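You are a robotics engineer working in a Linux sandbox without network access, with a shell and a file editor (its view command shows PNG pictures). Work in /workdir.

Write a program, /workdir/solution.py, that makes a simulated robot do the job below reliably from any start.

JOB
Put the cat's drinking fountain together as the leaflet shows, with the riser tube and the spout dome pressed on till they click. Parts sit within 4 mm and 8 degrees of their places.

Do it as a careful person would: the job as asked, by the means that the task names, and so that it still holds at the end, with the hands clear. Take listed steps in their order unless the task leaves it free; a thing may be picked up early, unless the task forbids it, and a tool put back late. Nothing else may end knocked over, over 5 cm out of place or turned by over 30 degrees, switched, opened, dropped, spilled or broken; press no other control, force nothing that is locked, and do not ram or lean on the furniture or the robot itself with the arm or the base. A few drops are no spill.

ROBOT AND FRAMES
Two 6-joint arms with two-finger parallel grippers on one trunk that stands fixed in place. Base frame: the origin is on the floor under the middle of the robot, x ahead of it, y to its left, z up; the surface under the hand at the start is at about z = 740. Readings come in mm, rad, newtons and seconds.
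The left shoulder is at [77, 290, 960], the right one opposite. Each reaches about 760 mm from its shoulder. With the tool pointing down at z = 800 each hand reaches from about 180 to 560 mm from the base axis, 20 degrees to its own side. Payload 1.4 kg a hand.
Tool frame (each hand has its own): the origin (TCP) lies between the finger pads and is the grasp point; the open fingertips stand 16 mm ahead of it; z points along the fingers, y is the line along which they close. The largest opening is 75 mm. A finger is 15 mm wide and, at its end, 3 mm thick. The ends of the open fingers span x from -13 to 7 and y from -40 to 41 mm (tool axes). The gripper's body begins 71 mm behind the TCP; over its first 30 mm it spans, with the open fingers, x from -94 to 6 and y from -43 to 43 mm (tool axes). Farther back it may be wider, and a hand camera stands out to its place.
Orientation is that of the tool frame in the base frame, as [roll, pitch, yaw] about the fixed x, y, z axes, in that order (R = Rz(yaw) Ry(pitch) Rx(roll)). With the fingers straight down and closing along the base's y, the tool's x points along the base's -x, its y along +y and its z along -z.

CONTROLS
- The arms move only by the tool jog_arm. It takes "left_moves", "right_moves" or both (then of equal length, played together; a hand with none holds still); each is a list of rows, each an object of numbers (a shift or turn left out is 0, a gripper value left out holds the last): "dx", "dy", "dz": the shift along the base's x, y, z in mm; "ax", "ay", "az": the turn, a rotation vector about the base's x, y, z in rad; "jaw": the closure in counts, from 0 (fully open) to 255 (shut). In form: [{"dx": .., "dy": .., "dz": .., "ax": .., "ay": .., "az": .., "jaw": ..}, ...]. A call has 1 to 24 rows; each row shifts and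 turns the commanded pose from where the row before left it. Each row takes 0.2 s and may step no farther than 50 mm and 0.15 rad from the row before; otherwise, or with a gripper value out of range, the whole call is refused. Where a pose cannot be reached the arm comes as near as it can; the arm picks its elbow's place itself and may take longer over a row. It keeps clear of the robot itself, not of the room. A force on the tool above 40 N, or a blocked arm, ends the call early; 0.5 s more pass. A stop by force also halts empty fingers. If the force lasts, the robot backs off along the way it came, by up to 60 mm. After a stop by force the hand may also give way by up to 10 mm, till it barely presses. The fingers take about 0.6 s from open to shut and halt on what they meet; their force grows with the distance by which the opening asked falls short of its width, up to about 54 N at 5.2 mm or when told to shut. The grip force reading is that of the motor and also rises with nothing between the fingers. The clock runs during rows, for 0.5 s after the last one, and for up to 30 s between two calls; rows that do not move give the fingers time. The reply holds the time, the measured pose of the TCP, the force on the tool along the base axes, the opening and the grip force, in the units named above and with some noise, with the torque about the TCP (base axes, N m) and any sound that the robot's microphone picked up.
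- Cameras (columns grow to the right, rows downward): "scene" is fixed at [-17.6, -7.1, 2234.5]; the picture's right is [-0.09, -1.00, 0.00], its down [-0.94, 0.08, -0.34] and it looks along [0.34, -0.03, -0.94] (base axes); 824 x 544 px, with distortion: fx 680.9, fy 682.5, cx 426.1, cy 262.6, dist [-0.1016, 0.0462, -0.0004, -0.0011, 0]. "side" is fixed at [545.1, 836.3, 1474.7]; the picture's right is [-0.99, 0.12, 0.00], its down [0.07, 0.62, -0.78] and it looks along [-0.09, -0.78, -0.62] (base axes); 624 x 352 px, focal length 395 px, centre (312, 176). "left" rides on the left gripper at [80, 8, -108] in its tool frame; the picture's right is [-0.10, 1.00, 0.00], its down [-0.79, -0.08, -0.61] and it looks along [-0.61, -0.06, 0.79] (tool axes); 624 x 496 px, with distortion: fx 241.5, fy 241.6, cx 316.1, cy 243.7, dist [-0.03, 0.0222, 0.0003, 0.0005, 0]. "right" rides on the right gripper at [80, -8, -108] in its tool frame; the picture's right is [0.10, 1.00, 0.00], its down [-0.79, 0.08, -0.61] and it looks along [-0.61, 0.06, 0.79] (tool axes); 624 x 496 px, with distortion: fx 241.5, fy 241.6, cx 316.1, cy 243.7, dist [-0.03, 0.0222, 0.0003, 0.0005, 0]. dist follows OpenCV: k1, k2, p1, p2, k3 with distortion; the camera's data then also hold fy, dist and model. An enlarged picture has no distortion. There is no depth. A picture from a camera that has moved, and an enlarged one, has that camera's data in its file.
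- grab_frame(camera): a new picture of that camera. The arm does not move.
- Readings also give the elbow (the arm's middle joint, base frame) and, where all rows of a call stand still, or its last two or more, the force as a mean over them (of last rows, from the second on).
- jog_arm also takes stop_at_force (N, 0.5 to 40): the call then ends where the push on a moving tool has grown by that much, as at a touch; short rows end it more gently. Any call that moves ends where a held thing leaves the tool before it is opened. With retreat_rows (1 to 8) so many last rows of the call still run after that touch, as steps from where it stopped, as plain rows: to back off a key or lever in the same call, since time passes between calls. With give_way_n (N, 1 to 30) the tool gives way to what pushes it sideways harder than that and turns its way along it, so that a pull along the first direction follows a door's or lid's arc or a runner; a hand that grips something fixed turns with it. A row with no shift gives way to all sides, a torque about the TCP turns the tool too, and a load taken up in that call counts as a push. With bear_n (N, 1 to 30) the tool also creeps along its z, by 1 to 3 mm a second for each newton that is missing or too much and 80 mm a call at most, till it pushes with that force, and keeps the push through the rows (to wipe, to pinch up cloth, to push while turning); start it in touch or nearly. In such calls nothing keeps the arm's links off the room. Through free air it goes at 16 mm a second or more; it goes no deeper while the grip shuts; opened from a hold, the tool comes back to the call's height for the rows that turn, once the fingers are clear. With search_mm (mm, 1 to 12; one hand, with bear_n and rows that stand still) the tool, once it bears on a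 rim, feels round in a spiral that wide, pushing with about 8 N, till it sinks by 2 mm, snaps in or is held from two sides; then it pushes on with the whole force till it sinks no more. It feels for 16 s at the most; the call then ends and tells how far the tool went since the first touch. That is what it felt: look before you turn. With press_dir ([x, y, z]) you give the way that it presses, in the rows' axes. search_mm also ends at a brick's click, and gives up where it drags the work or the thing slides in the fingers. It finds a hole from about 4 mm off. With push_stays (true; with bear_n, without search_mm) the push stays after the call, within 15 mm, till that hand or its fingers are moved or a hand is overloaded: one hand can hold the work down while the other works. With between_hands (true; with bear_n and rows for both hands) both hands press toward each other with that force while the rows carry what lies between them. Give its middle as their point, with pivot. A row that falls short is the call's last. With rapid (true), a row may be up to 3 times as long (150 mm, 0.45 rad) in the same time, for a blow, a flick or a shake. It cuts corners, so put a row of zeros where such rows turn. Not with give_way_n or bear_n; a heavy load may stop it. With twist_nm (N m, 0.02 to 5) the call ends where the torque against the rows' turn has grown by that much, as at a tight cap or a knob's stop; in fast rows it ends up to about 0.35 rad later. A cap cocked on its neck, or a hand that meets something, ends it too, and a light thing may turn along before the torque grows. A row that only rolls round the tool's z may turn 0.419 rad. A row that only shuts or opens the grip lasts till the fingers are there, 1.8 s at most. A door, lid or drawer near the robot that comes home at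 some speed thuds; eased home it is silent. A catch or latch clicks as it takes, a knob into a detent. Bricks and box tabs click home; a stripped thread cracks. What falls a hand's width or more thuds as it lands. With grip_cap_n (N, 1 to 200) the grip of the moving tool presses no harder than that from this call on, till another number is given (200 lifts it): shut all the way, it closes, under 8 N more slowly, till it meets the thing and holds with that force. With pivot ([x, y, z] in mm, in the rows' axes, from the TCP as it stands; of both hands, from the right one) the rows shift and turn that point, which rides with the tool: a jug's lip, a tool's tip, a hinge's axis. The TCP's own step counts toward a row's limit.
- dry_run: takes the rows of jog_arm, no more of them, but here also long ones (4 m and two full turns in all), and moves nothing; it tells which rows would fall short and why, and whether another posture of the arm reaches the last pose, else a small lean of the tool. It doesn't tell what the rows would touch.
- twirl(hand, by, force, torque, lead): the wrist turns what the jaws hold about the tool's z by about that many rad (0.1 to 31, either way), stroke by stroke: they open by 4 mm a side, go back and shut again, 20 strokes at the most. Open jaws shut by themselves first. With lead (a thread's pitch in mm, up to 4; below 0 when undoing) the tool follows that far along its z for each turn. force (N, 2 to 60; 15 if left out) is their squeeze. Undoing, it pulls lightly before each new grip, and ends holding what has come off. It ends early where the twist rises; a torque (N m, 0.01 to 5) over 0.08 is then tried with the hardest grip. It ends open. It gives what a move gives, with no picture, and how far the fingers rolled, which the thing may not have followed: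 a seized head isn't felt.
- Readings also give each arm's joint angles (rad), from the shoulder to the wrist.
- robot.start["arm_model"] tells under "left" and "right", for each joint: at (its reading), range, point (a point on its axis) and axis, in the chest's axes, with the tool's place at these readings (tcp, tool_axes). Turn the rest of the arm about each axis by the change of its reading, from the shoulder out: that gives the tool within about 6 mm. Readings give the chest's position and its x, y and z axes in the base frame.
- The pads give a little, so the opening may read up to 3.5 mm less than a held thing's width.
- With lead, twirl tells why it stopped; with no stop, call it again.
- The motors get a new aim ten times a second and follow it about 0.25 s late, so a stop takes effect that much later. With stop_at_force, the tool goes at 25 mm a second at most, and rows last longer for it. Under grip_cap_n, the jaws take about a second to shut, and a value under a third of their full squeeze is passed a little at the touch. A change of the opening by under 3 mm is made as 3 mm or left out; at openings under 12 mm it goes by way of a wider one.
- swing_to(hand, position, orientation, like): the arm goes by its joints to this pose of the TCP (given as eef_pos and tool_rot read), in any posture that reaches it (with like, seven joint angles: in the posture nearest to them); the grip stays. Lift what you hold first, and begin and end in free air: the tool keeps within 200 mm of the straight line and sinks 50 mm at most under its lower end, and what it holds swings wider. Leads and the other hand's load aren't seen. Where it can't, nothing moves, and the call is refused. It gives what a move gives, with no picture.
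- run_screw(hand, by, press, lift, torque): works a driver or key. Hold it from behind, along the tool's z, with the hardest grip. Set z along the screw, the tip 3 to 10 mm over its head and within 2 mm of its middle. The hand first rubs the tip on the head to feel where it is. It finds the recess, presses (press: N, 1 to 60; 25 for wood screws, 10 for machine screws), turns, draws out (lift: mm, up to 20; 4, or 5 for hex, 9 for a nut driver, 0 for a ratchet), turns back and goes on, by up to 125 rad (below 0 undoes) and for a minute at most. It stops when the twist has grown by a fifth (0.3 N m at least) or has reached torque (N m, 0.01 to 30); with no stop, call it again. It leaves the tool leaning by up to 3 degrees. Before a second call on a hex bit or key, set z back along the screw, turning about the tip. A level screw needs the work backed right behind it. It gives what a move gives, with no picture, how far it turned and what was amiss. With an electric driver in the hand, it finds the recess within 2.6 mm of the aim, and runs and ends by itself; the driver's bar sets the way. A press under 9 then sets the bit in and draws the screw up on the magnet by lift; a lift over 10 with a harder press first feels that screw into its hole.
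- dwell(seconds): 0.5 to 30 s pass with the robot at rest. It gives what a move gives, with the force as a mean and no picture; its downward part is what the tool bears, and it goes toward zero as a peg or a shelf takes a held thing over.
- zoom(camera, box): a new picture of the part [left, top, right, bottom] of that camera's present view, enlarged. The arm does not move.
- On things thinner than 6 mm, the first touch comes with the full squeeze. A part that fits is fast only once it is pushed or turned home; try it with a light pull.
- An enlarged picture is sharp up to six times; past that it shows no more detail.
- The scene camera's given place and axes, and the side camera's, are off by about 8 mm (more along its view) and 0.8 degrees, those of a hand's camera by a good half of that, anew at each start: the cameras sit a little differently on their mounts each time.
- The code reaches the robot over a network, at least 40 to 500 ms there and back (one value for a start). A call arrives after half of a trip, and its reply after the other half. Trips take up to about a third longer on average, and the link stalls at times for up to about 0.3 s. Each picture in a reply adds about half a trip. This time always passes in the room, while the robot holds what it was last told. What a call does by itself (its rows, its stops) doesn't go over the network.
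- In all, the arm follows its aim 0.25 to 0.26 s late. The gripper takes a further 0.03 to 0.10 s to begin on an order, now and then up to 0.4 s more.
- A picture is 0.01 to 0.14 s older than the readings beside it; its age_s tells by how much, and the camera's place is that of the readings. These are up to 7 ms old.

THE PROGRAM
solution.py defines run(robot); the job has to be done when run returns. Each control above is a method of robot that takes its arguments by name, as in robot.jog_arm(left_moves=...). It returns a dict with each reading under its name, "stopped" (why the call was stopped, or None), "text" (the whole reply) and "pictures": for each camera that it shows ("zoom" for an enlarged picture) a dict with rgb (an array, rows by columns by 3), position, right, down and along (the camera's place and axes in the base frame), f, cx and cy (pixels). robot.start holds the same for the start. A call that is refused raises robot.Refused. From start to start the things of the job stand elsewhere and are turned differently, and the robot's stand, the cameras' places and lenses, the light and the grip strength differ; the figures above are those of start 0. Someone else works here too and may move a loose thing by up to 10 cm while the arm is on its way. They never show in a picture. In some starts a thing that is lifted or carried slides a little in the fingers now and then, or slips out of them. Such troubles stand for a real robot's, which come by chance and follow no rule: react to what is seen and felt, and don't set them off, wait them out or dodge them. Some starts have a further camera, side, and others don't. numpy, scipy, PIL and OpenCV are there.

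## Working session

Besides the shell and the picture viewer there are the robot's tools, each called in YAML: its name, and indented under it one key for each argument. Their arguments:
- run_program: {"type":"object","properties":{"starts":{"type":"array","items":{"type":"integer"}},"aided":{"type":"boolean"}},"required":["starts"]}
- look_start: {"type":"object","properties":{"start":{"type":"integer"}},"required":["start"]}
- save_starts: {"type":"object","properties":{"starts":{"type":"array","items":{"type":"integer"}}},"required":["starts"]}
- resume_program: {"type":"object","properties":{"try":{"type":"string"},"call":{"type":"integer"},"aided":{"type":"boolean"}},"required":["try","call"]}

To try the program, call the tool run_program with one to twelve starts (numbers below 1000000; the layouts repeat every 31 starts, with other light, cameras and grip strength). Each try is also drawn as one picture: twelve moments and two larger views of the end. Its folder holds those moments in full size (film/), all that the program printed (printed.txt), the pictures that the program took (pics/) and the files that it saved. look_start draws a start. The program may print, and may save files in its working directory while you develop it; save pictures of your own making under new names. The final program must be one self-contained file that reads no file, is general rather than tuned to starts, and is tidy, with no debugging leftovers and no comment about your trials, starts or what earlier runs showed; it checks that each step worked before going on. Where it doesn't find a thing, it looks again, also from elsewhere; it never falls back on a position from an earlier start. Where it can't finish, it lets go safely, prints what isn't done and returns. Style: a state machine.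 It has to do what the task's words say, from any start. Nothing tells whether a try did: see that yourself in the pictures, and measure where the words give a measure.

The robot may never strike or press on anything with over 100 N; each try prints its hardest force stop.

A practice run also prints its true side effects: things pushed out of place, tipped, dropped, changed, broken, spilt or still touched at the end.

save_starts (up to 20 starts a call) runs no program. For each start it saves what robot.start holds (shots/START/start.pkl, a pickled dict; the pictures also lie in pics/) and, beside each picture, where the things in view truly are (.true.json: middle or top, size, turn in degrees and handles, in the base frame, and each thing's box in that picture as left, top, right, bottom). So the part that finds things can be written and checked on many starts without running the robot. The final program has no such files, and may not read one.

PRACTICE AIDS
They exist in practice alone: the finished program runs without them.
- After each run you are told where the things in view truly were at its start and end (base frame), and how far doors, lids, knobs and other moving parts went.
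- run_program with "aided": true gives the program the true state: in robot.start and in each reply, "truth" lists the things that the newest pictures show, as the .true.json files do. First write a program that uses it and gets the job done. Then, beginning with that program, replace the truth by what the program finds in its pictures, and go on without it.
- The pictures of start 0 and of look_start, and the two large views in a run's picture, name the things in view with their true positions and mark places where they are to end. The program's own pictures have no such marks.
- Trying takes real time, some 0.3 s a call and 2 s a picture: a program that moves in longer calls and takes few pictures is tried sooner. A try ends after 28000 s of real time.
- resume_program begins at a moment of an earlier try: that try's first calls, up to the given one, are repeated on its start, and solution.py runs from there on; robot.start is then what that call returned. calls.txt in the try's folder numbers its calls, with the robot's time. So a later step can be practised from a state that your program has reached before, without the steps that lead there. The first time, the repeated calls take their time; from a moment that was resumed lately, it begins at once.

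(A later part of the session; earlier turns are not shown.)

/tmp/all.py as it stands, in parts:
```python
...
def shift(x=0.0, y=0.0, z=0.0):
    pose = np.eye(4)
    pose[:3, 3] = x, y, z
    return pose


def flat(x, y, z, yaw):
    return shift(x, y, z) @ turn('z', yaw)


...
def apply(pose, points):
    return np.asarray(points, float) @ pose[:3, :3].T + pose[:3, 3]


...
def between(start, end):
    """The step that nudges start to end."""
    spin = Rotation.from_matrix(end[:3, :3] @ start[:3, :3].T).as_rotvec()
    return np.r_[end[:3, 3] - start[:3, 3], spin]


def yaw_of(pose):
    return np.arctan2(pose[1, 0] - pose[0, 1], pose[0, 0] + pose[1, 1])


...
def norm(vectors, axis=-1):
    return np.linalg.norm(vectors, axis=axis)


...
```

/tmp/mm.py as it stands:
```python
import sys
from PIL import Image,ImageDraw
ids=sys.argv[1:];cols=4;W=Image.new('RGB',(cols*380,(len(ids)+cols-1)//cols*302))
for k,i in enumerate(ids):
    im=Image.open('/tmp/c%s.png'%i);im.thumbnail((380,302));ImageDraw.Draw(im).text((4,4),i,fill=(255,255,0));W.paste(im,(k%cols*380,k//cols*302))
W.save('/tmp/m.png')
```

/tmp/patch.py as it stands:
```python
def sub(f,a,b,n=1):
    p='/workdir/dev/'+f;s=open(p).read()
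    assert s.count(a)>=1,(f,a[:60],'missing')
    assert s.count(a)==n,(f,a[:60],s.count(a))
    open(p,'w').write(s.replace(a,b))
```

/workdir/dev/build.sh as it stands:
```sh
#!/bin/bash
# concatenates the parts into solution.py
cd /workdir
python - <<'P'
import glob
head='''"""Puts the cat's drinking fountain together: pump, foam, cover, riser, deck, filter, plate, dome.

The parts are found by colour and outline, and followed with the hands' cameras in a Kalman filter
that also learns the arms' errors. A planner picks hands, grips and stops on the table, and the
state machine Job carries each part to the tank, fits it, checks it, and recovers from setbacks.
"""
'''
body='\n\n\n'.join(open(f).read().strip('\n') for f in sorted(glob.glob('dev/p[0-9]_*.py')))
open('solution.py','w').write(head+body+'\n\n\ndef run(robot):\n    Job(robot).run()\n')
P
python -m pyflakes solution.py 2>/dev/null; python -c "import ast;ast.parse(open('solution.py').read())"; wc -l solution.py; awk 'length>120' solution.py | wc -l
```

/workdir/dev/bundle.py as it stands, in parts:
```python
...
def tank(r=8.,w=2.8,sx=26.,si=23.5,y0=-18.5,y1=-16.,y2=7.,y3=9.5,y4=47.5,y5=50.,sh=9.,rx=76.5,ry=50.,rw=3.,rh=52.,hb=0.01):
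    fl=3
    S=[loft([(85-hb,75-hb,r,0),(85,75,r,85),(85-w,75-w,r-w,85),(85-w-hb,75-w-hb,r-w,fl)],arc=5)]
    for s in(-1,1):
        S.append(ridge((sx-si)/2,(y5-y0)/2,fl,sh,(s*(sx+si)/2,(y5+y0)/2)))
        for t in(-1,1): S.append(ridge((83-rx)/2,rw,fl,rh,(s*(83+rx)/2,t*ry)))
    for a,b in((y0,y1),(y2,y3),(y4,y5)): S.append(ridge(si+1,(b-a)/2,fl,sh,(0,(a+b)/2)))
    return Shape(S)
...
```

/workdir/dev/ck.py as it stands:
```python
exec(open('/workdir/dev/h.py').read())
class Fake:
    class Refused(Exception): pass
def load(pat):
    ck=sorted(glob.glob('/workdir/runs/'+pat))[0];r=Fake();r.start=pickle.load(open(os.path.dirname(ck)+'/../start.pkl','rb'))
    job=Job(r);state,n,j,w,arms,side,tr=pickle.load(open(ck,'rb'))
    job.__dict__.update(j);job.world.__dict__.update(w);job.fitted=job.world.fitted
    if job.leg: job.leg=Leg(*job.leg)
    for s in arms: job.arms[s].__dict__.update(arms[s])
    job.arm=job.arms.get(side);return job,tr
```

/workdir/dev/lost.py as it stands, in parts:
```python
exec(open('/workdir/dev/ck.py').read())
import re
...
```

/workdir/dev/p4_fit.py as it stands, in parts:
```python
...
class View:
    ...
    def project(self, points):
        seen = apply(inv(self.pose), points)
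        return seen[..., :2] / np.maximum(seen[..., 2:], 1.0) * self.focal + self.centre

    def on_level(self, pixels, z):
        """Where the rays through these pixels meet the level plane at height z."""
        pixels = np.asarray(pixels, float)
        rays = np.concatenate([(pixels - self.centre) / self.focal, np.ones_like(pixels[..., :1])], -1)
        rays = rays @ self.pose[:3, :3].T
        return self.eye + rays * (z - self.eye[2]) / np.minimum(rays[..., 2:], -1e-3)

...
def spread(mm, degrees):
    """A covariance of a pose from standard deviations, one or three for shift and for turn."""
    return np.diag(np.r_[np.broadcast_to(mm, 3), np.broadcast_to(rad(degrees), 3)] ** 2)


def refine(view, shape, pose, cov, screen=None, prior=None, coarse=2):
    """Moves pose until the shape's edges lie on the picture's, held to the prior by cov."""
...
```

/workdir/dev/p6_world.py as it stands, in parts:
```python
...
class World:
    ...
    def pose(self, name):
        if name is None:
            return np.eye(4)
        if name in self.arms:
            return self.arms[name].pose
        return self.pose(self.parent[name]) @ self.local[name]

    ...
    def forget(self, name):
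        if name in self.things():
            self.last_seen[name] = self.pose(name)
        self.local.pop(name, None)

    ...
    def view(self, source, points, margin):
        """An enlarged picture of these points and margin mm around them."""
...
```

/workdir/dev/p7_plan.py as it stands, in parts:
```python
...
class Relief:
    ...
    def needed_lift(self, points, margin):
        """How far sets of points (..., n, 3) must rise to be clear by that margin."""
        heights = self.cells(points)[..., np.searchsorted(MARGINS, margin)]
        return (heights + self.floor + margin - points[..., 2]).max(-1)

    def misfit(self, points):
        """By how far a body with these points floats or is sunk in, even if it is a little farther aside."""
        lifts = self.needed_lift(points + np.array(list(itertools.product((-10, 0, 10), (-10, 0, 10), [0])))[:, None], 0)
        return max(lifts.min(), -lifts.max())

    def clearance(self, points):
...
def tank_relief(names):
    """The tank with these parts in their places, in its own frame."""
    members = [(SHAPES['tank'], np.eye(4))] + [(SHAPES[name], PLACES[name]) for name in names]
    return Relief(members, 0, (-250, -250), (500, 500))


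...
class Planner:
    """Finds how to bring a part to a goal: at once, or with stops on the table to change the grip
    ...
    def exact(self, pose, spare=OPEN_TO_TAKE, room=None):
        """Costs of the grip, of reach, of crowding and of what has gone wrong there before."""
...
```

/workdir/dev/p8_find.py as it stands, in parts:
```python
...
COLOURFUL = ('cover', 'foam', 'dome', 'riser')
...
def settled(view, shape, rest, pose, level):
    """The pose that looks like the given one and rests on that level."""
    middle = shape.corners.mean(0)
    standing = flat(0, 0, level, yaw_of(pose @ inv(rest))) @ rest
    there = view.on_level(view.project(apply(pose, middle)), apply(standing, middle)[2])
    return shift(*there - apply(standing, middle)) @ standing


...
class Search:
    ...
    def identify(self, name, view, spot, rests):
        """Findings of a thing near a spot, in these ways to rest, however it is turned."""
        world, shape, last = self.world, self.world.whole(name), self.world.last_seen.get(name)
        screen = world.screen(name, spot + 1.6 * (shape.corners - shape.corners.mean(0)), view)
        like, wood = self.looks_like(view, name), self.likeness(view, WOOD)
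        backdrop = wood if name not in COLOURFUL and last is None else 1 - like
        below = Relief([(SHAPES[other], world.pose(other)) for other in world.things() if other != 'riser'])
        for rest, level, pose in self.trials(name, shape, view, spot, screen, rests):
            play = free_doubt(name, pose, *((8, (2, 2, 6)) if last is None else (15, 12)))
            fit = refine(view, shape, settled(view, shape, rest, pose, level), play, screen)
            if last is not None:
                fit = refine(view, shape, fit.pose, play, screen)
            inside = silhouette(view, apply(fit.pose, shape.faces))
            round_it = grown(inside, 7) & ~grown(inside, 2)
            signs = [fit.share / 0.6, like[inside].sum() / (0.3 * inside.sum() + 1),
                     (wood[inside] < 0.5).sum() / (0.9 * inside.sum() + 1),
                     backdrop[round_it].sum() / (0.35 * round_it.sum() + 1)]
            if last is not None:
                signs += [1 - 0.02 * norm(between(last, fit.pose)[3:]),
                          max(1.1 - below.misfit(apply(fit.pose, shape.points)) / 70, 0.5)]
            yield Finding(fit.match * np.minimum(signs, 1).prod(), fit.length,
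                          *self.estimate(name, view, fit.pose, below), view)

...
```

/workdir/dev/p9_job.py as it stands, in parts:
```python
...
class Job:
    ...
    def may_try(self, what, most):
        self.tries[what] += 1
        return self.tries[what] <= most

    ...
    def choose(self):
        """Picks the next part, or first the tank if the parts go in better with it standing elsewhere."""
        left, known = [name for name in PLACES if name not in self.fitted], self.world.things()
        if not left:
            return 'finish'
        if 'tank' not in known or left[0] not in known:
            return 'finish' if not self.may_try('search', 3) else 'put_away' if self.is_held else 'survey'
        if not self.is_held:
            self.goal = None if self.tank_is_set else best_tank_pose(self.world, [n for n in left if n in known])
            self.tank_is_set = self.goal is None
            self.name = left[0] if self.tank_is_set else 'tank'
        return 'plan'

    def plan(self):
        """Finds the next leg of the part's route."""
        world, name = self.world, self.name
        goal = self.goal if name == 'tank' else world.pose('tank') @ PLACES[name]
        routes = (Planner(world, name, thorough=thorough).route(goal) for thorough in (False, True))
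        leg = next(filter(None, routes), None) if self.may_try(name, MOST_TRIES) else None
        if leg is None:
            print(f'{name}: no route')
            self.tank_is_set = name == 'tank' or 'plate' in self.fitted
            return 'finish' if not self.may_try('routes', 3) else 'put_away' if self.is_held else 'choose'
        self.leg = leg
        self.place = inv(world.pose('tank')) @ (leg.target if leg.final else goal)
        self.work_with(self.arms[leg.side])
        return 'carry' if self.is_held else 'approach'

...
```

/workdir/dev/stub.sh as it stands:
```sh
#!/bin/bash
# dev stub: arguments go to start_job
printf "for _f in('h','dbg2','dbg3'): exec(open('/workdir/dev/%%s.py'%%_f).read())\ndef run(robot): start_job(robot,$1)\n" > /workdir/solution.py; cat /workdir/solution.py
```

```bash
cd /workdir; cat > /tmp/e3.py <<'E'
exec(open('/tmp/patch.py').read())
sub('p8_find.py','''            fit = refine(view, shape, settled(view, shape, rest, pose, level), play, screen)
            if last is not None:
                fit = refine(view, shape, fit.pose, play, screen)
''','''            prior = settled(view, shape, rest, pose, level)
            fit = refine(view, shape, prior, play, screen)
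            if last is not None:
                prior = shift(*view.on_level(view.project(fit.pose[:3, 3]), prior[2, 3]) - fit.pose[:3, 3]) @ fit.pose
                fit = refine(view, shape, fit.pose, play, screen, prior)
''')
sub('p8_find.py','''                signs += [1 - 0.02 * norm(between(last, fit.pose)[3:]),
''','''                signs += [1 - 0.02 * norm(between(last, fit.pose)[3:]),
                          (like[inside] > 0.05).sum() / (0.9 * fit.share * inside.sum() + 1) if name in COLOURFUL else 1,
''')
E
python /tmp/e3.py
export OMP_NUM_THREADS=1; (python /tmp/t11.py p 141 145 266 525 587 736 741 590 801 > /tmp/o1 2>&1 & python /tmp/t11.py p 368 683 737 734 800 802 362 701 > /tmp/o2 2>&1; wait); cat /tmp/o1 /tmp/o2;  python /tmp/mm.py 587 683 701 801
```

```text
141 start0 left riser true tilt 11 | 0.37/237 lean 92 d[-13  16  10] 1s; 0.73/262 lean 10 d[-4 13 -2] 3s; ROUTE (False, 'left', np.True_, 'tool lean 25') 0s
145 start1 scene riser true tilt 19 | 0.05/201 lean 93 d[-37  39 -34] 1s; 0.55/278 lean 19 d[ 1 -5 21] 3s; ROUTE (False, 'left', np.True_, 'tool lean 12') 0s
266 start12 left riser true tilt 37 | 0.31/214 lean 95 d[ 1 -9  0] 1s; 0.70/226 lean 48 d[ -2 -44   0] 3s; ROUTE (False, 'left', np.True_, 'tool lean 71') 0s
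525 start16 right riser true tilt 39 | 0.29/192 lean 85 d[ 30  20 -27] 1s; 0.58/192 lean 40 d[ 0  4 -1] 3s; ROUTE (False, 'right', np.True_, 'tool lean 63') 0s
587 start17 right foam true tilt 180 | 0.47/157 lean 4 d[ 9  7 -7] 2s; 0.60/167 lean 101 d[ 5  5 -2] 10s; ROUTE None 2s
736 start7 left cover true tilt 162 | 0.24/676 lean 167 d[ -7   3 -17] 3s; 0.56/649 lean 163 d[-6  0 -2] 14s; ROUTE (True, 'left', np.False_, 'tool lean 39') 2s
741 start7 left cover true tilt 180 | 0.81/671 lean 180 d[-7  0  0] 3s; ROUTE (True, 'left', np.False_, 'tool lean 35') 2s
590 start18 scene foam true tilt 0 | 0.76/310 lean 2 d[ 3  7 19] 2s; ROUTE (False, 'left', np.False_, 'tool lean 10') 0s
801 start8 right foam true tilt 18 | 0.55/241 lean 17 d[ 0 -6 -7] 2s; 0.61/227 lean 19 d[ 0 -5 -7] 9s; ROUTE (False, 'left', np.True_, 'tool lean 42') 0s
368 start13 scene filter true tilt 19 | 0.83/867 lean 18 d[ 2 15 -6] 1s; ROUTE (False, 'left', np.False_, 'tool lean 41') 0s
683 start5 scene deck true tilt 51 | 0.27/1991 lean 2 d[  1 -21  56] 2s; 0.39/1284 lean 54 d[ -2 -12  30] 25s;
737 start7 scene cover true tilt 162 | 0.67/718 lean 162 d[-7  0 -2] 3s; ROUTE (True, 'left', np.False_, 'tool lean 44') 2s
734 start6 right dome true tilt 53 | 0.82/206 lean 53 d[-15  -2   4] 1s; ROUTE (True, 'right', np.False_, 'tool lean 3') 6s
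800 start8 right pump true tilt 151 | 0.72/271 lean 152 d[ -4 -11   5] 3s; ROUTE (True, 'right', np.False_, 'tool lean 37') 7s
802 start8 left foam true tilt 0 | 0.64/224 lean 3 d[-3 -8 -1] 2s; 0.64/224 lean 3 d[-3 -8 -1] 10s; ROUTE (False, 'right', np.False_, 'tool lean 39') 0s
362 start13 right riser true tilt 90 | 0.82/197 lean 90 d[10 13  0] 1s; ROUTE (True, 'right', np.False_, 'tool lean 35') 10s
701 start5 left deck true tilt 51 | 0.14/803 lean 19 d[  57 -151  -83] 2s; 0.33/595 lean 40 d[ 113 -176  -46] 27s;
```

View /tmp/m.png

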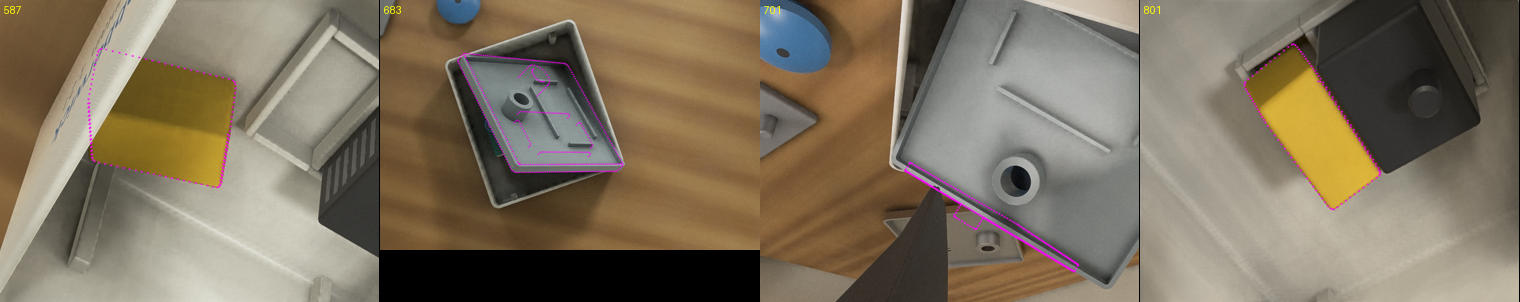

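```bash
cd /workdir; cat > /tmp/e4.py <<'E'
exec(open('/tmp/patch.py').read())
sub('p7_plan.py','''        lifts = self.needed_lift(points + np.array(list(itertools.product((-10, 0, 10), (-10, 0, 10), [0])))[:, None], 0)
        return max(lifts.min(), -lifts.max())
''','''        aside = np.array([(x, y, 0) for x in (-10, 0, 10) for y in (-10, 0, 10)])[:, None]
        core = 0.8 * points + 0.2 * points.mean(0)
        return max(self.needed_lift(core + aside, 0).min(), -self.needed_lift(points + aside, 0).max())
''')
E
python /tmp/e4.py
cat > /tmp/t12.py <<'E'
exec(open('/workdir/dev/ck.py').read())
job,tr=load('029_start17/ck/*recover*');job,tr=load(sorted(glob.glob('/workdir/runs/029_start17/ck/*recover*'))[-1].split('runs/')[1]);w=job.world
order=list(PLACES);rng=np.random.default_rng(0);tank=w.pose('tank');print(tank[:3,3],deg(yaw_of(tank)))
for name in('pump','foam','cover','riser'):
    for o in order[:order.index(name)]: w.put(o,'tank',PLACES[o],spread(1,1))
    for o in order[order.index(name):]:
        if w.parent.get(o)=='tank': w.forget(o)
    rel=tank_relief(order[:order.index(name)]);rests=[np.eye(4)]*(name!='riser')+FALLS[name]
    res=[]
    w.put(name,None,tank,spread(1,1));P=Planner(w,name,thorough=True)
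    while len(res)<40:
        rest=rests[rng.integers(len(rests))];pose=flat(*rng.uniform(-75,75,2),4.5,rng.uniform(0,7))@rest
        pts=apply(pose,SHAPES[name].points)
        if np.abs(pts[:,0]).max()>82 or np.abs(pts[:,1]).max()>72: continue
        lift=rel.needed_lift(pts,0)
        if lift>9: continue
        pose=tank@shift(0,0,max(lift,0))@pose
        G=[np.eye(4)]+([FLIPS[name]] if name in FLIPS else [])
        res.append([min(P.exact(pose@g,sp).min() for g in G)<np.inf for sp in(20,12,7)])
    print(name,np.mean(res,0))
E
OMP_NUM_THREADS=1 python /tmp/t12.py;  OMP_NUM_THREADS=1 python /tmp/t11.py p 683
```

```text
[525.13   2.67 740.3 ] 0.5706922788290573
pump [0. 0. 0.]
foam [0.25 0.28 0.3 ]
cover [0.33 0.42 0.42]
riser [0. 0. 0.]
683 start5 scene deck true tilt 51 | 0.27/1991 lean 2 d[  1 -21  56] 2s; 0.49/1187 lean 51 d[ -7 -17 -31] 29s; ROUTE (False, 'left', np.False_, 'tool lean 63') 1s
```

```bash
cd /workdir; sed -i "s/^order=list/w.forget('foam');order=list/" /tmp/t12.py; OMP_NUM_THREADS=1 python /tmp/t12.py
```

```text
[525.13   2.67 740.3 ] 0.5706922788290573
pump [0.33 0.4  0.42]
foam [0.25 0.28 0.3 ]
cover [0.33 0.42 0.42]
riser [0. 0. 0.]
```

```bash
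cd /workdir; cat > /tmp/e5.py <<'E'
exec(open('/tmp/patch.py').read())
sub('p9_job.py','''            self.tank_is_set = name == 'tank' or 'plate' in self.fitted
            return 'finish' if not self.may_try('routes', 3) else 'put_away' if self.is_held else 'choose'
''','''            self.tank_is_set = name == 'tank' or 'plate' in self.fitted
            if name in world.last_seen and not self.is_held:
                world.forget(name)
            return 'finish' if not self.may_try('routes', 4) else 'put_away' if self.is_held else 'choose'
''')
sub('p9_job.py',"self.may_try('search', 3)","self.may_try('search', 6)")
E
python /tmp/e5.py; dev/build.sh; awk 'length>120 {print FILENAME": "FNR}' dev/p[0-9]*.py; dev/stub.sh "drops=(['pump','foam','cover','riser','deck','filter','plate','dome'],3,5)"
```

```text
2260 solution.py
2
dev/p8_find.py: 145
dev/p8_find.py: 191
for _f in('h','dbg2','dbg3'): exec(open('/workdir/dev/%s.py'%_f).read())
def run(robot): start_job(robot,drops=(['pump','foam','cover','riser','deck','filter','plate','dome'],3,5))
```

run_program:
  starts: [31,32,33,35,36,38,40,43,44,46,47,48]
  aided: true

```text
start 31: the program ran to its end; ended at 139 s after 84 calls; force stops 0; side effects: none; picture: runs/030_start31/film.png
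truly, at the start (base frame, mm): fountain tank middle [571.0, 75.0, 782.0], turned -133.0 degrees; fountain pump middle [385.0, 52.0, 763.0], turned 60.0 degrees; foam block middle [359.0, -130.0, 755.0], turned -108.0 degrees; pump cover middle [673.0, 316.0, 760.0], turned 105.0 degrees; filter deck middle [467.0, 330.0, 752.0], turned 12.0 degrees; carbon filter middle [382.0, 149.0, 749.0], turned -83.0 degrees; drinking plate middle [693.0, -399.0, 754.0], turned -159.0 degrees; riser tube middle [384.0, -246.0, 790.0], turned -86.0 degrees; spout dome middle [461.0, -131.0, 757.0], turned 174.0 degrees; drying stand middle [386.0, -286.0, 753.0], turned -86.0 degrees
truly, at the end (base frame, mm): fountain tank middle [534.0, 145.0, 782.0], turned 165.0 degrees; fountain pump middle [390.0, 49.0, 763.0], turned 63.0 degrees; foam block middle [359.0, -130.0, 755.0], turned -108.0 degrees; pump cover middle [673.0, 316.0, 760.0], turned 105.0 degrees; filter deck middle [467.0, 330.0, 752.0], turned 12.0 degrees; carbon filter middle [382.0, 149.0, 749.0], turned -83.0 degrees; drinking plate middle [693.0, -399.0, 754.0], turned -159.0 degrees; riser tube middle [384.0, -246.0, 790.0], turned -86.0 degrees; spout dome middle [461.0, -131.0, 757.0], turned 174.0 degrees; drying stand middle [386.0, -286.0, 753.0], turned -86.0 degrees
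(practice drop of pump)
pump: the held thing left the tool
d(name)]
                                                      ~~~~~~~~~~~^^^^^^
  File "/workdir/dev/p8_find.py", line 242, in find
    found = [finding for finding in self.findings(name) if finding.worth > 0.45]
                                    ~~~~~~~~~~~~~^^^^^^
  File "/workdir/dev/p8_find.py", line 216, in findings
    for rests in stages + [leanings(name)] * (last is not None and norm(spot[:2] - last[:2, 3]) < 200):
                          ~~~~~~~~~~~~~~~~~^~~~~~~~~~~~~~~~~~~~~~~~~~~~~~~~~~~~~~~~~~~~~~~~~~~~~~~~~~~
TypeError: can't multiply sequence by non-int of type 'numpy.bool'

end 84 calls []

start 32: the program ran to its end; ended at 236 s after 150 calls; force stops 0; side effects: none; picture: runs/030_start32/film.png
truly, at the start (base frame, mm): fountain tank middle [556.0, 135.0, 782.0], turned -83.0 degrees; fountain pump middle [401.0, 134.0, 763.0], turned -84.0 degrees; foam block middle [485.0, -5.0, 755.0], turned -71.0 degrees; pump cover middle [578.0, -79.0, 760.0], turned -127.0 degrees; filter deck middle [492.0, 451.0, 752.0], turned 105.0 degrees; carbon filter middle [311.0, 465.0, 749.0], turned 156.0 degrees; drinking plate middle [578.0, -257.0, 754.0], turned -23.0 degrees; riser tube middle [389.0, -204.0, 790.0], turned -86.0 degrees; spout dome middle [350.0, -392.0, 757.0], turned 1.0 degrees; drying stand middle [392.0, -244.0, 753.0], turned -86.0 degrees
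truly, at the end (base frame, mm): fountain tank middle [387.0, 276.0, 782.0], turned 165.0 degrees; fountain pump middle [380.0, 249.0, 767.0], turned 165.0 degrees; foam block middle [389.0, 281.0, 759.0], turned -16.0 degrees; pump cover middle [519.0, 16.0, 760.0], turned -87.0 degrees; filter deck middle [492.0, 451.0, 752.0], turned 105.0 degrees; carbon filter middle [311.0, 465.0, 749.0], turned 156.0 degrees; drinking plate middle [578.0, -257.0, 754.0], turned -23.0 degrees; riser tube middle [389.0, -204.0, 790.0], turned -86.0 degrees; spout dome middle [350.0, -392.0, 757.0], turned 1.0 degrees; drying stand middle [392.0, -244.0, 753.0], turned -86.0 degrees; leaflet middle [782.0, 123.0, 873.0], turned -85.0 degrees
(practice drop of cover)
cover: the held thing left the tool
d(name)]
                                                      ~~~~~~~~~~~^^^^^^
  File "/workdir/dev/p8_find.py", line 242, in find
    found = [finding for finding in self.findings(name) if finding.worth > 0.45]
                                    ~~~~~~~~~~~~~^^^^^^
  File "/workdir/dev/p8_find.py", line 216, in findings
    for rests in stages + [leanings(name)] * (last is not None and norm(spot[:2] - last[:2, 3]) < 200):
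                          ~~~~~~~~~~~~~~~~~^~~~~~~~~~~~~~~~~~~~~~~~~~~~~~~~~~~~~~~~~~~~~~~~~~~~~~~~~~~
TypeError: can't multiply sequence by non-int of type 'numpy.bool'

end 150 calls ['pump', 'foam']

start 33: the program ran to its end; ended at 286 s after 194 calls; force stops 0; side effects: none; picture: runs/030_start33/film.png
truly, at the start (base frame, mm): fountain tank middle [476.0, 165.0, 782.0], turned 134.0 degrees; fountain pump middle [539.0, 318.0, 763.0], turned -91.0 degrees; foam block middle [448.0, -57.0, 755.0], turned 128.0 degrees; pump cover middle [667.0, 325.0, 760.0], turned 35.0 degrees; filter deck middle [564.0, 537.0, 752.0], turned -21.0 degrees; carbon filter middle [440.0, 381.0, 749.0], turned -33.0 degrees; drinking plate middle [606.0, -109.0, 754.0], turned 47.0 degrees; riser tube middle [377.0, -45.0, 790.0], turned -90.0 degrees; spout dome middle [559.0, -284.0, 757.0], turned -97.0 degrees; drying stand middle [376.0, -85.0, 753.0], turned -90.0 degrees
truly, at the end (base frame, mm): fountain tank middle [474.0, 124.0, 782.0], turned 165.0 degrees; fountain pump middle [466.0, 97.0, 767.0], turned 165.0 degrees; foam block middle [475.0, 129.0, 759.0], turned -15.0 degrees; pump cover middle [470.0, 109.0, 764.0], turned 165.0 degrees; filter deck middle [564.0, 537.0, 752.0], turned -21.0 degrees; carbon filter middle [440.0, 381.0, 749.0], turned -33.0 degrees; drinking plate middle [606.0, -109.0, 754.0], turned 47.0 degrees; riser tube middle [375.0, -43.0, 790.0], turned -91.0 degrees; spout dome middle [559.0, -284.0, 757.0], turned -97.0 degrees; drying stand middle [375.0, -83.0, 753.0], turned -89.0 degrees
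(practice drop of riser)
riser: the held thing left the tool
d(name)]
                                                      ~~~~~~~~~~~^^^^^^
  File "/workdir/dev/p8_find.py", line 242, in find
    found = [finding for finding in self.findings(name) if finding.worth > 0.45]
                                    ~~~~~~~~~~~~~^^^^^^
  File "/workdir/dev/p8_find.py", line 216, in findings
    for rests in stages + [leanings(name)] * (last is not None and norm(spot[:2] - last[:2, 3]) < 200):
                          ~~~~~~~~~~~~~~~~~^~~~~~~~~~~~~~~~~~~~~~~~~~~~~~~~~~~~~~~~~~~~~~~~~~~~~~~~~~~
TypeError: can't multiply sequence by non-int of type 'numpy.bool'

end 194 calls ['pump', 'foam', 'cover']

start 35: the program ran to its end; ended at 153 s after 87 calls; force stops 0; side effects: none; picture: runs/030_start35/film.png
truly, at the start (base frame, mm): fountain tank middle [469.0, 126.0, 782.0], turned -179.0 degrees; fountain pump middle [658.0, 232.0, 763.0], turned -137.0 degrees; foam block middle [614.0, 52.0, 755.0], turned 125.0 degrees; pump cover middle [541.0, 271.0, 760.0], turned -112.0 degrees; filter deck middle [472.0, 518.0, 752.0], turned 18.0 degrees; carbon filter middle [417.0, 277.0, 749.0], turned 65.0 degrees; drinking plate middle [671.0, -119.0, 754.0], turned 23.0 degrees; riser tube middle [431.0, -96.0, 790.0], turned -78.0 degrees; spout dome middle [499.0, -190.0, 760.0], turned -162.0 degrees; drying stand middle [440.0, -135.0, 753.0], turned -78.0 degrees
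truly, at the end (base frame, mm): fountain tank middle [457.0, 57.0, 782.0], turned 180.0 degrees; fountain pump middle [659.0, 228.0, 763.0], turned -132.0 degrees; foam block middle [614.0, 52.0, 755.0], turned 125.0 degrees; pump cover middle [541.0, 271.0, 760.0], turned -112.0 degrees; filter deck middle [472.0, 518.0, 752.0], turned 18.0 degrees; carbon filter middle [417.0, 277.0, 749.0], turned 65.0 degrees; drinking plate middle [671.0, -119.0, 754.0], turned 23.0 degrees; riser tube middle [431.0, -96.0, 790.0], turned -78.0 degrees; spout dome middle [499.0, -190.0, 760.0], turned -162.0 degrees; leaflet middle [855.0, 245.0, 873.0], turned -84.0 degrees; drying stand middle [440.0, -135.0, 753.0], turned -78.0 degrees
(practice drop of pump)
pump: the held thing left the tool
d(name)]
                                                      ~~~~~~~~~~~^^^^^^
  File "/workdir/dev/p8_find.py", line 242, in find
    found = [finding for finding in self.findings(name) if finding.worth > 0.45]
                                    ~~~~~~~~~~~~~^^^^^^
  File "/workdir/dev/p8_find.py", line 216, in findings
    for rests in stages + [leanings(name)] * (last is not None and norm(spot[:2] - last[:2, 3]) < 200):
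                          ~~~~~~~~~~~~~~~~~^~~~~~~~~~~~~~~~~~~~~~~~~~~~~~~~~~~~~~~~~~~~~~~~~~~~~~~~~~~
TypeError: can't multiply sequence by non-int of type 'numpy.bool'

end 87 calls []

start 36: the program ran to its end; ended at 215 s after 129 calls; force stops 0; side effects: none; picture: runs/030_start36/film.png
truly, at the start (base frame, mm): fountain tank middle [592.0, 33.0, 782.0], turned 85.0 degrees; fountain pump middle [417.0, 499.0, 763.0], turned -24.0 degrees; foam block middle [580.0, 183.0, 755.0], turned -119.0 degrees; pump cover middle [420.0, 88.0, 760.0], turned -9.0 degrees; filter deck middle [520.0, 329.0, 752.0], turned -172.0 degrees; carbon filter middle [378.0, 393.0, 749.0], turned -73.0 degrees; drinking plate middle [722.0, -290.0, 754.0], turned -33.0 degrees; riser tube middle [456.0, -229.0, 790.0], turned -97.0 degrees; spout dome middle [425.0, -127.0, 757.0], turned 71.0 degrees; drying stand middle [451.0, -268.0, 753.0], turned -97.0 degrees
truly, at the end (base frame, mm): fountain tank middle [531.0, -40.0, 782.0], turned -29.0 degrees; fountain pump middle [545.0, -16.0, 767.0], turned -29.0 degrees; foam block middle [386.0, -22.0, 755.0], turned -119.0 degrees; pump cover middle [420.0, 88.0, 760.0], turned -9.0 degrees; filter deck middle [520.0, 329.0, 752.0], turned -172.0 degrees; carbon filter middle [378.0, 393.0, 749.0], turned -73.0 degrees; drinking plate middle [722.0, -290.0, 754.0], turned -33.0 degrees; riser tube middle [456.0, -229.0, 790.0], turned -97.0 degrees; spout dome middle [425.0, -127.0, 757.0], turned 71.0 degrees; drying stand middle [451.0, -268.0, 753.0], turned -97.0 degrees
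(practice drop of foam)
foam: the held thing left the tool
d(name)]
                                                      ~~~~~~~~~~~^^^^^^
  File "/workdir/dev/p8_find.py", line 242, in find
    found = [finding for finding in self.findings(name) if finding.worth > 0.45]
                                    ~~~~~~~~~~~~~^^^^^^
  File "/workdir/dev/p8_find.py", line 216, in findings
    for rests in stages + [leanings(name)] * (last is not None and norm(spot[:2] - last[:2, 3]) < 200):
                          ~~~~~~~~~~~~~~~~~^~~~~~~~~~~~~~~~~~~~~~~~~~~~~~~~~~~~~~~~~~~~~~~~~~~~~~~~~~~
TypeError: can't multiply sequence by non-int of type 'numpy.bool'

end 129 calls ['pump']

start 38: the program ran to its end; ended at 172 s after 105 calls; force stops 0; side effects: none; picture: runs/030_start38/film.png
truly, at the start (base frame, mm): fountain tank middle [516.0, 81.0, 782.0], turned -107.0 degrees; fountain pump middle [369.0, 82.0, 763.0], turned 84.0 degrees; foam block middle [517.0, -128.0, 755.0], turned 129.0 degrees; pump cover middle [336.0, 358.0, 760.0], turned -111.0 degrees; filter deck middle [501.0, 308.0, 752.0], turned 109.0 degrees; carbon filter middle [419.0, 467.0, 749.0], turned 19.0 degrees; drinking plate middle [681.0, -278.0, 754.0], turned 168.0 degrees; riser tube middle [375.0, -264.0, 790.0], turned -92.0 degrees; spout dome middle [415.0, -78.0, 757.0], turned -74.0 degrees; drying stand middle [373.0, -304.0, 753.0], turned -92.0 degrees
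truly, at the end (base frame, mm): fountain tank middle [507.0, 101.0, 782.0], turned -180.0 degrees; fountain pump middle [377.0, 70.0, 763.0], turned 24.0 degrees; foam block middle [517.0, -128.0, 755.0], turned 129.0 degrees; pump cover middle [336.0, 358.0, 760.0], turned -111.0 degrees; filter deck middle [501.0, 308.0, 752.0], turned 109.0 degrees; carbon filter middle [419.0, 467.0, 749.0], turned 19.0 degrees; drinking plate middle [681.0, -278.0, 754.0], turned 168.0 degrees; riser tube middle [375.0, -264.0, 790.0], turned -92.0 degrees; spout dome middle [415.0, -78.0, 757.0], turned -74.0 degrees; drying stand middle [373.0, -304.0, 753.0], turned -92.0 degrees
(practice drop of pump)
pump: the held thing left the tool
d(name)]
                                                      ~~~~~~~~~~~^^^^^^
  File "/workdir/dev/p8_find.py", line 242, in find
    found = [finding for finding in self.findings(name) if finding.worth > 0.45]
                                    ~~~~~~~~~~~~~^^^^^^
  File "/workdir/dev/p8_find.py", line 216, in findings
    for rests in stages + [leanings(name)] * (last is not None and norm(spot[:2] - last[:2, 3]) < 200):
                          ~~~~~~~~~~~~~~~~~^~~~~~~~~~~~~~~~~~~~~~~~~~~~~~~~~~~~~~~~~~~~~~~~~~~~~~~~~~~
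TypeError: can't multiply sequence by non-int of type 'numpy.bool'

end 105 calls []

start 40: the program ran to its end; ended at 131 s after 90 calls; force stops 0; side effects: none; picture: runs/030_start40/film.png
truly, at the start (base frame, mm): fountain tank middle [465.0, 95.0, 782.0], turned -31.0 degrees; fountain pump middle [308.0, 273.0, 763.0], turned 126.0 degrees; foam block middle [232.0, -76.0, 755.0], turned 75.0 degrees; pump cover middle [442.0, 263.0, 760.0], turned 5.0 degrees; filter deck middle [354.0, 409.0, 752.0], turned -96.0 degrees; carbon filter middle [247.0, 141.0, 749.0], turned -148.0 degrees; drinking plate middle [496.0, -133.0, 754.0], turned -176.0 degrees; riser tube middle [234.0, -205.0, 790.0], turned -70.0 degrees; spout dome middle [342.0, -237.0, 757.0], turned -159.0 degrees; drying stand middle [247.0, -242.0, 753.0], turned -70.0 degrees; leaflet middle [705.0, 126.0, 873.0], turned -90.0 degrees
truly, at the end (base frame, mm): fountain tank middle [402.0, 56.0, 782.0], turned 31.0 degrees; fountain pump middle [402.0, 88.0, 775.0], turned 32.0 degrees; foam block middle [232.0, -76.0, 755.0], turned 75.0 degrees; pump cover middle [442.0, 263.0, 760.0], turned 5.0 degrees; filter deck middle [354.0, 409.0, 752.0], turned -96.0 degrees; carbon filter middle [247.0, 141.0, 749.0], turned -148.0 degrees; drinking plate middle [496.0, -133.0, 754.0], turned -176.0 degrees; riser tube middle [234.0, -205.0, 790.0], turned -70.0 degrees; spout dome middle [342.0, -237.0, 757.0], turned -159.0 degrees; drying stand middle [247.0, -242.0, 753.0], turned -70.0 degrees; leaflet middle [705.0, 126.0, 873.0], turned -90.0 degrees
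(practice drop of pump)
pump: the held thing left the tool
d(name)]
                                                      ~~~~~~~~~~~^^^^^^
  File "/workdir/dev/p8_find.py", line 242, in find
    found = [finding for finding in self.findings(name) if finding.worth > 0.45]
                                    ~~~~~~~~~~~~~^^^^^^
  File "/workdir/dev/p8_find.py", line 216, in findings
    for rests in stages + [leanings(name)] * (last is not None and norm(spot[:2] - last[:2, 3]) < 200):
                          ~~~~~~~~~~~~~~~~~^~~~~~~~~~~~~~~~~~~~~~~~~~~~~~~~~~~~~~~~~~~~~~~~~~~~~~~~~~~
TypeError: can't multiply sequence by non-int of type 'numpy.bool'

end 90 calls []

start 43: the program ran to its end; ended at 206 s after 116 calls; force stops 0; side effects: none; picture: runs/030_start43/film.png
truly, at the start (base frame, mm): fountain tank middle [489.0, 59.0, 782.0], turned -153.0 degrees; fountain pump middle [304.0, 81.0, 763.0], turned -69.0 degrees; foam block middle [400.0, 209.0, 755.0], turned -39.0 degrees; pump cover middle [515.0, 266.0, 760.0], turned -136.0 degrees; filter deck middle [498.0, 476.0, 752.0], turned 165.0 degrees; carbon filter middle [307.0, 432.0, 749.0], turned 52.0 degrees; drinking plate middle [540.0, -260.0, 754.0], turned -166.0 degrees; riser tube middle [382.0, -118.0, 790.0], turned -93.0 degrees; spout dome middle [354.0, -307.0, 757.0], turned -105.0 degrees; drying stand middle [380.0, -158.0, 753.0], turned -93.0 degrees
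truly, at the end (base frame, mm): fountain tank middle [447.0, 29.0, 782.0], turned 151.0 degrees; fountain pump middle [433.0, 4.0, 767.0], turned 150.0 degrees; foam block middle [416.0, 89.0, 755.0], turned 169.0 degrees; pump cover middle [515.0, 266.0, 760.0], turned -136.0 degrees; filter deck middle [498.0, 476.0, 752.0], turned 165.0 degrees; carbon filter middle [307.0, 432.0, 749.0], turned 52.0 degrees; drinking plate middle [540.0, -260.0, 754.0], turned -166.0 degrees; riser tube middle [382.0, -118.0, 790.0], turned -93.0 degrees; spout dome middle [354.0, -307.0, 757.0], turned -105.0 degrees; drying stand middle [380.0, -158.0, 753.0], turned -93.0 degrees; leaflet middle [770.0, 161.0, 873.0], turned -99.0 degrees
(practice drop of foam)
foam: the held thing left the tool
d(name)]
                                                      ~~~~~~~~~~~^^^^^^
  File "/workdir/dev/p8_find.py", line 242, in find
    found = [finding for finding in self.findings(name) if finding.worth > 0.45]
                                    ~~~~~~~~~~~~~^^^^^^
  File "/workdir/dev/p8_find.py", line 216, in findings
    for rests in stages + [leanings(name)] * (last is not None and norm(spot[:2] - last[:2, 3]) < 200):
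                          ~~~~~~~~~~~~~~~~~^~~~~~~~~~~~~~~~~~~~~~~~~~~~~~~~~~~~~~~~~~~~~~~~~~~~~~~~~~~
TypeError: can't multiply sequence by non-int of type 'numpy.bool'

end 116 calls ['pump']

start 44: the program ran to its end; ended at 162 s after 111 calls; force stops 0; side effects: none; picture: runs/030_start44/film.png
truly, at the start (base frame, mm): fountain tank middle [521.0, -35.0, 782.0], turned 11.0 degrees; fountain pump middle [349.0, 131.0, 763.0], turned 89.0 degrees; foam block middle [443.0, -165.0, 755.0], turned 89.0 degrees; pump cover middle [642.0, 207.0, 760.0], turned -121.0 degrees; filter deck middle [449.0, 291.0, 752.0], turned -3.0 degrees; carbon filter middle [364.0, -129.0, 749.0], turned -108.0 degrees; drinking plate middle [542.0, -331.0, 754.0], turned 5.0 degrees; riser tube middle [369.0, -296.0, 790.0], turned -96.0 degrees; spout dome middle [477.0, -457.0, 757.0], turned -89.0 degrees; drying stand middle [365.0, -336.0, 753.0], turned -96.0 degrees
truly, at the end (base frame, mm): fountain tank middle [449.0, 8.0, 782.0], turned 58.0 degrees; fountain pump middle [426.0, 23.0, 767.0], turned 58.0 degrees; foam block middle [446.0, -165.0, 755.0], turned 91.0 degrees; pump cover middle [642.0, 207.0, 760.0], turned -121.0 degrees; filter deck middle [449.0, 291.0, 752.0], turned -3.0 degrees; carbon filter middle [364.0, -129.0, 749.0], turned -108.0 degrees; drinking plate middle [542.0, -331.0, 754.0], turned 5.0 degrees; riser tube middle [369.0, -296.0, 790.0], turned -96.0 degrees; spout dome middle [477.0, -457.0, 757.0], turned -89.0 degrees; drying stand middle [365.0, -336.0, 753.0], turned -96.0 degrees; leaflet middle [826.0, -67.0, 873.0], turned -94.0 degrees
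(practice drop of foam)
foam: the held thing left the tool
d(name)]
                                                      ~~~~~~~~~~~^^^^^^
  File "/workdir/dev/p8_find.py", line 242, in find
    found = [finding for finding in self.findings(name) if finding.worth > 0.45]
                                    ~~~~~~~~~~~~~^^^^^^
  File "/workdir/dev/p8_find.py", line 216, in findings
    for rests in stages + [leanings(name)] * (last is not None and norm(spot[:2] - last[:2, 3]) < 200):
                          ~~~~~~~~~~~~~~~~~^~~~~~~~~~~~~~~~~~~~~~~~~~~~~~~~~~~~~~~~~~~~~~~~~~~~~~~~~~~
TypeError: can't multiply sequence by non-int of type 'numpy.bool'

end 111 calls ['pump']

start 46: the program ran to its end; ended at 129 s after 86 calls; force stops 0; side effects: none; picture: runs/030_start46/film.png
truly, at the start (base frame, mm): fountain tank middle [506.0, -109.0, 782.0], turned -164.0 degrees; fountain pump middle [680.0, -61.0, 763.0], turned -146.0 degrees; foam block middle [431.0, 28.0, 755.0], turned -50.0 degrees; pump cover middle [410.0, 187.0, 760.0], turned -115.0 degrees; filter deck middle [582.0, 152.0, 752.0], turned 174.0 degrees; carbon filter middle [454.0, 339.0, 749.0], turned -23.0 degrees; drinking plate middle [582.0, -426.0, 754.0], turned -19.0 degrees; riser tube middle [381.0, -302.0, 790.0], turned -72.0 degrees; spout dome middle [411.0, -466.0, 757.0], turned -58.0 degrees; drying stand middle [393.0, -340.0, 753.0], turned -72.0 degrees
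truly, at the end (base frame, mm): fountain tank middle [458.0, -118.0, 782.0], turned -163.0 degrees; fountain pump middle [505.0, -312.0, 763.0], turned 148.0 degrees; foam block middle [431.0, 28.0, 755.0], turned -50.0 degrees; pump cover middle [410.0, 187.0, 760.0], turned -115.0 degrees; filter deck middle [582.0, 152.0, 752.0], turned 174.0 degrees; carbon filter middle [454.0, 339.0, 749.0], turned -23.0 degrees; drinking plate middle [584.0, -427.0, 754.0], turned -20.0 degrees; riser tube middle [381.0, -302.0, 790.0], turned -72.0 degrees; spout dome middle [411.0, -466.0, 757.0], turned -58.0 degrees; drying stand middle [393.0, -340.0, 753.0], turned -72.0 degrees
(practice drop of pump)
pump: the held thing left the tool
d(name)]
                                                      ~~~~~~~~~~~^^^^^^
  File "/workdir/dev/p8_find.py", line 242, in find
    found = [finding for finding in self.findings(name) if finding.worth > 0.45]
                                    ~~~~~~~~~~~~~^^^^^^
  File "/workdir/dev/p8_find.py", line 216, in findings
    for rests in stages + [leanings(name)] * (last is not None and norm(spot[:2] - last[:2, 3]) < 200):
                          ~~~~~~~~~~~~~~~~~^~~~~~~~~~~~~~~~~~~~~~~~~~~~~~~~~~~~~~~~~~~~~~~~~~~~~~~~~~~
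TypeError: can't multiply sequence by non-int of type 'numpy.bool'

end 86 calls []

start 47: the program ran to its end; ended at 149 s after 89 calls; force stops 0; side effects: none; picture: runs/030_start47/film.png
truly, at the start (base frame, mm): fountain tank middle [479.0, 51.0, 782.0], turned 173.0 degrees; fountain pump middle [387.0, 184.0, 763.0], turned -126.0 degrees; foam block middle [435.0, -174.0, 755.0], turned -2.0 degrees; pump cover middle [535.0, 205.0, 760.0], turned 120.0 degrees; filter deck middle [675.0, 430.0, 752.0], turned 93.0 degrees; carbon filter middle [372.0, 444.0, 749.0], turned -92.0 degrees; drinking plate middle [558.0, -169.0, 754.0], turned 96.0 degrees; riser tube middle [332.0, -234.0, 790.0], turned -86.0 degrees; spout dome middle [422.0, -330.0, 757.0], turned 85.0 degrees; drying stand middle [335.0, -274.0, 753.0], turned -86.0 degrees
truly, at the end (base frame, mm): fountain tank middle [407.0, 24.0, 782.0], turned 90.0 degrees; fountain pump middle [364.0, 215.0, 763.0], turned -167.0 degrees; foam block middle [435.0, -174.0, 755.0], turned -2.0 degrees; pump cover middle [535.0, 205.0, 760.0], turned 120.0 degrees; filter deck middle [675.0, 430.0, 752.0], turned 93.0 degrees; carbon filter middle [372.0, 444.0, 749.0], turned -92.0 degrees; drinking plate middle [558.0, -169.0, 754.0], turned 96.0 degrees; riser tube middle [332.0, -234.0, 790.0], turned -86.0 degrees; spout dome middle [422.0, -330.0, 757.0], turned 85.0 degrees; drying stand middle [335.0, -274.0, 753.0], turned -86.0 degrees
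(practice drop of pump)
pump: the held thing left the tool
d(name)]
                                                      ~~~~~~~~~~~^^^^^^
  File "/workdir/dev/p8_find.py", line 242, in find
    found = [finding for finding in self.findings(name) if finding.worth > 0.45]
                                    ~~~~~~~~~~~~~^^^^^^
  File "/workdir/dev/p8_find.py", line 216, in findings
    for rests in stages + [leanings(name)] * (last is not None and norm(spot[:2] - last[:2, 3]) < 200):
                          ~~~~~~~~~~~~~~~~~^~~~~~~~~~~~~~~~~~~~~~~~~~~~~~~~~~~~~~~~~~~~~~~~~~~~~~~~~~~
TypeError: can't multiply sequence by non-int of type 'numpy.bool'

end 89 calls []

start 48: the program ran to its end; ended at 92 s after 69 calls; force stops 0; side effects: none; picture: runs/030_start48/film.png
truly, at the start (base frame, mm): fountain tank middle [582.0, 53.0, 782.0], turned 1.0 degrees; fountain pump middle [588.0, 387.0, 763.0], turned 65.0 degrees; foam block middle [378.0, 16.0, 755.0], turned -24.0 degrees; pump cover middle [395.0, 114.0, 760.0], turned 58.0 degrees; filter deck middle [568.0, 243.0, 752.0], turned -3.0 degrees; carbon filter middle [348.0, 220.0, 749.0], turned -19.0 degrees; drinking plate middle [524.0, -197.0, 754.0], turned -5.0 degrees; riser tube middle [389.0, -227.0, 790.0], turned -96.0 degrees; spout dome middle [302.0, -251.0, 757.0], turned -66.0 degrees; drying stand middle [385.0, -267.0, 753.0], turned -96.0 degrees
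truly, at the end (base frame, mm): fountain tank middle [578.0, -12.0, 782.0], turned 1.0 degrees; fountain pump middle [588.0, 387.0, 763.0], turned 65.0 degrees; foam block middle [378.0, 16.0, 755.0], turned -24.0 degrees; pump cover middle [395.0, 114.0, 760.0], turned 58.0 degrees; filter deck middle [568.0, 243.0, 752.0], turned -3.0 degrees; carbon filter middle [348.0, 220.0, 749.0], turned -19.0 degrees; drinking plate middle [524.0, -197.0, 754.0], turned -5.0 degrees; riser tube middle [389.0, -227.0, 790.0], turned -96.0 degrees; spout dome middle [302.0, -251.0, 757.0], turned -66.0 degrees; drying stand middle [385.0, -267.0, 753.0], turned -96.0 degrees; leaflet middle [831.0, 62.0, 873.0], turned -92.0 degrees
tank: stopped in row 6 (left hand): the held thing left the tool; the commanded pose is now the measured one
d(name)]
                                                      ~~~~~~~~~~~^^^^^^
  File "/workdir/dev/p8_find.py", line 242, in find
    found = [finding for finding in self.findings(name) if finding.worth > 0.45]
                                    ~~~~~~~~~~~~~^^^^^^
  File "/workdir/dev/p8_find.py", line 216, in findings
    for rests in stages + [leanings(name)] * (last is not None and norm(spot[:2] - last[:2, 3]) < 200):
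                          ~~~~~~~~~~~~~~~~~^~~~~~~~~~~~~~~~~~~~~~~~~~~~~~~~~~~~~~~~~~~~~~~~~~~~~~~~~~~
TypeError: can't multiply sequence by non-int of type 'numpy.bool'

end 69 calls []
```

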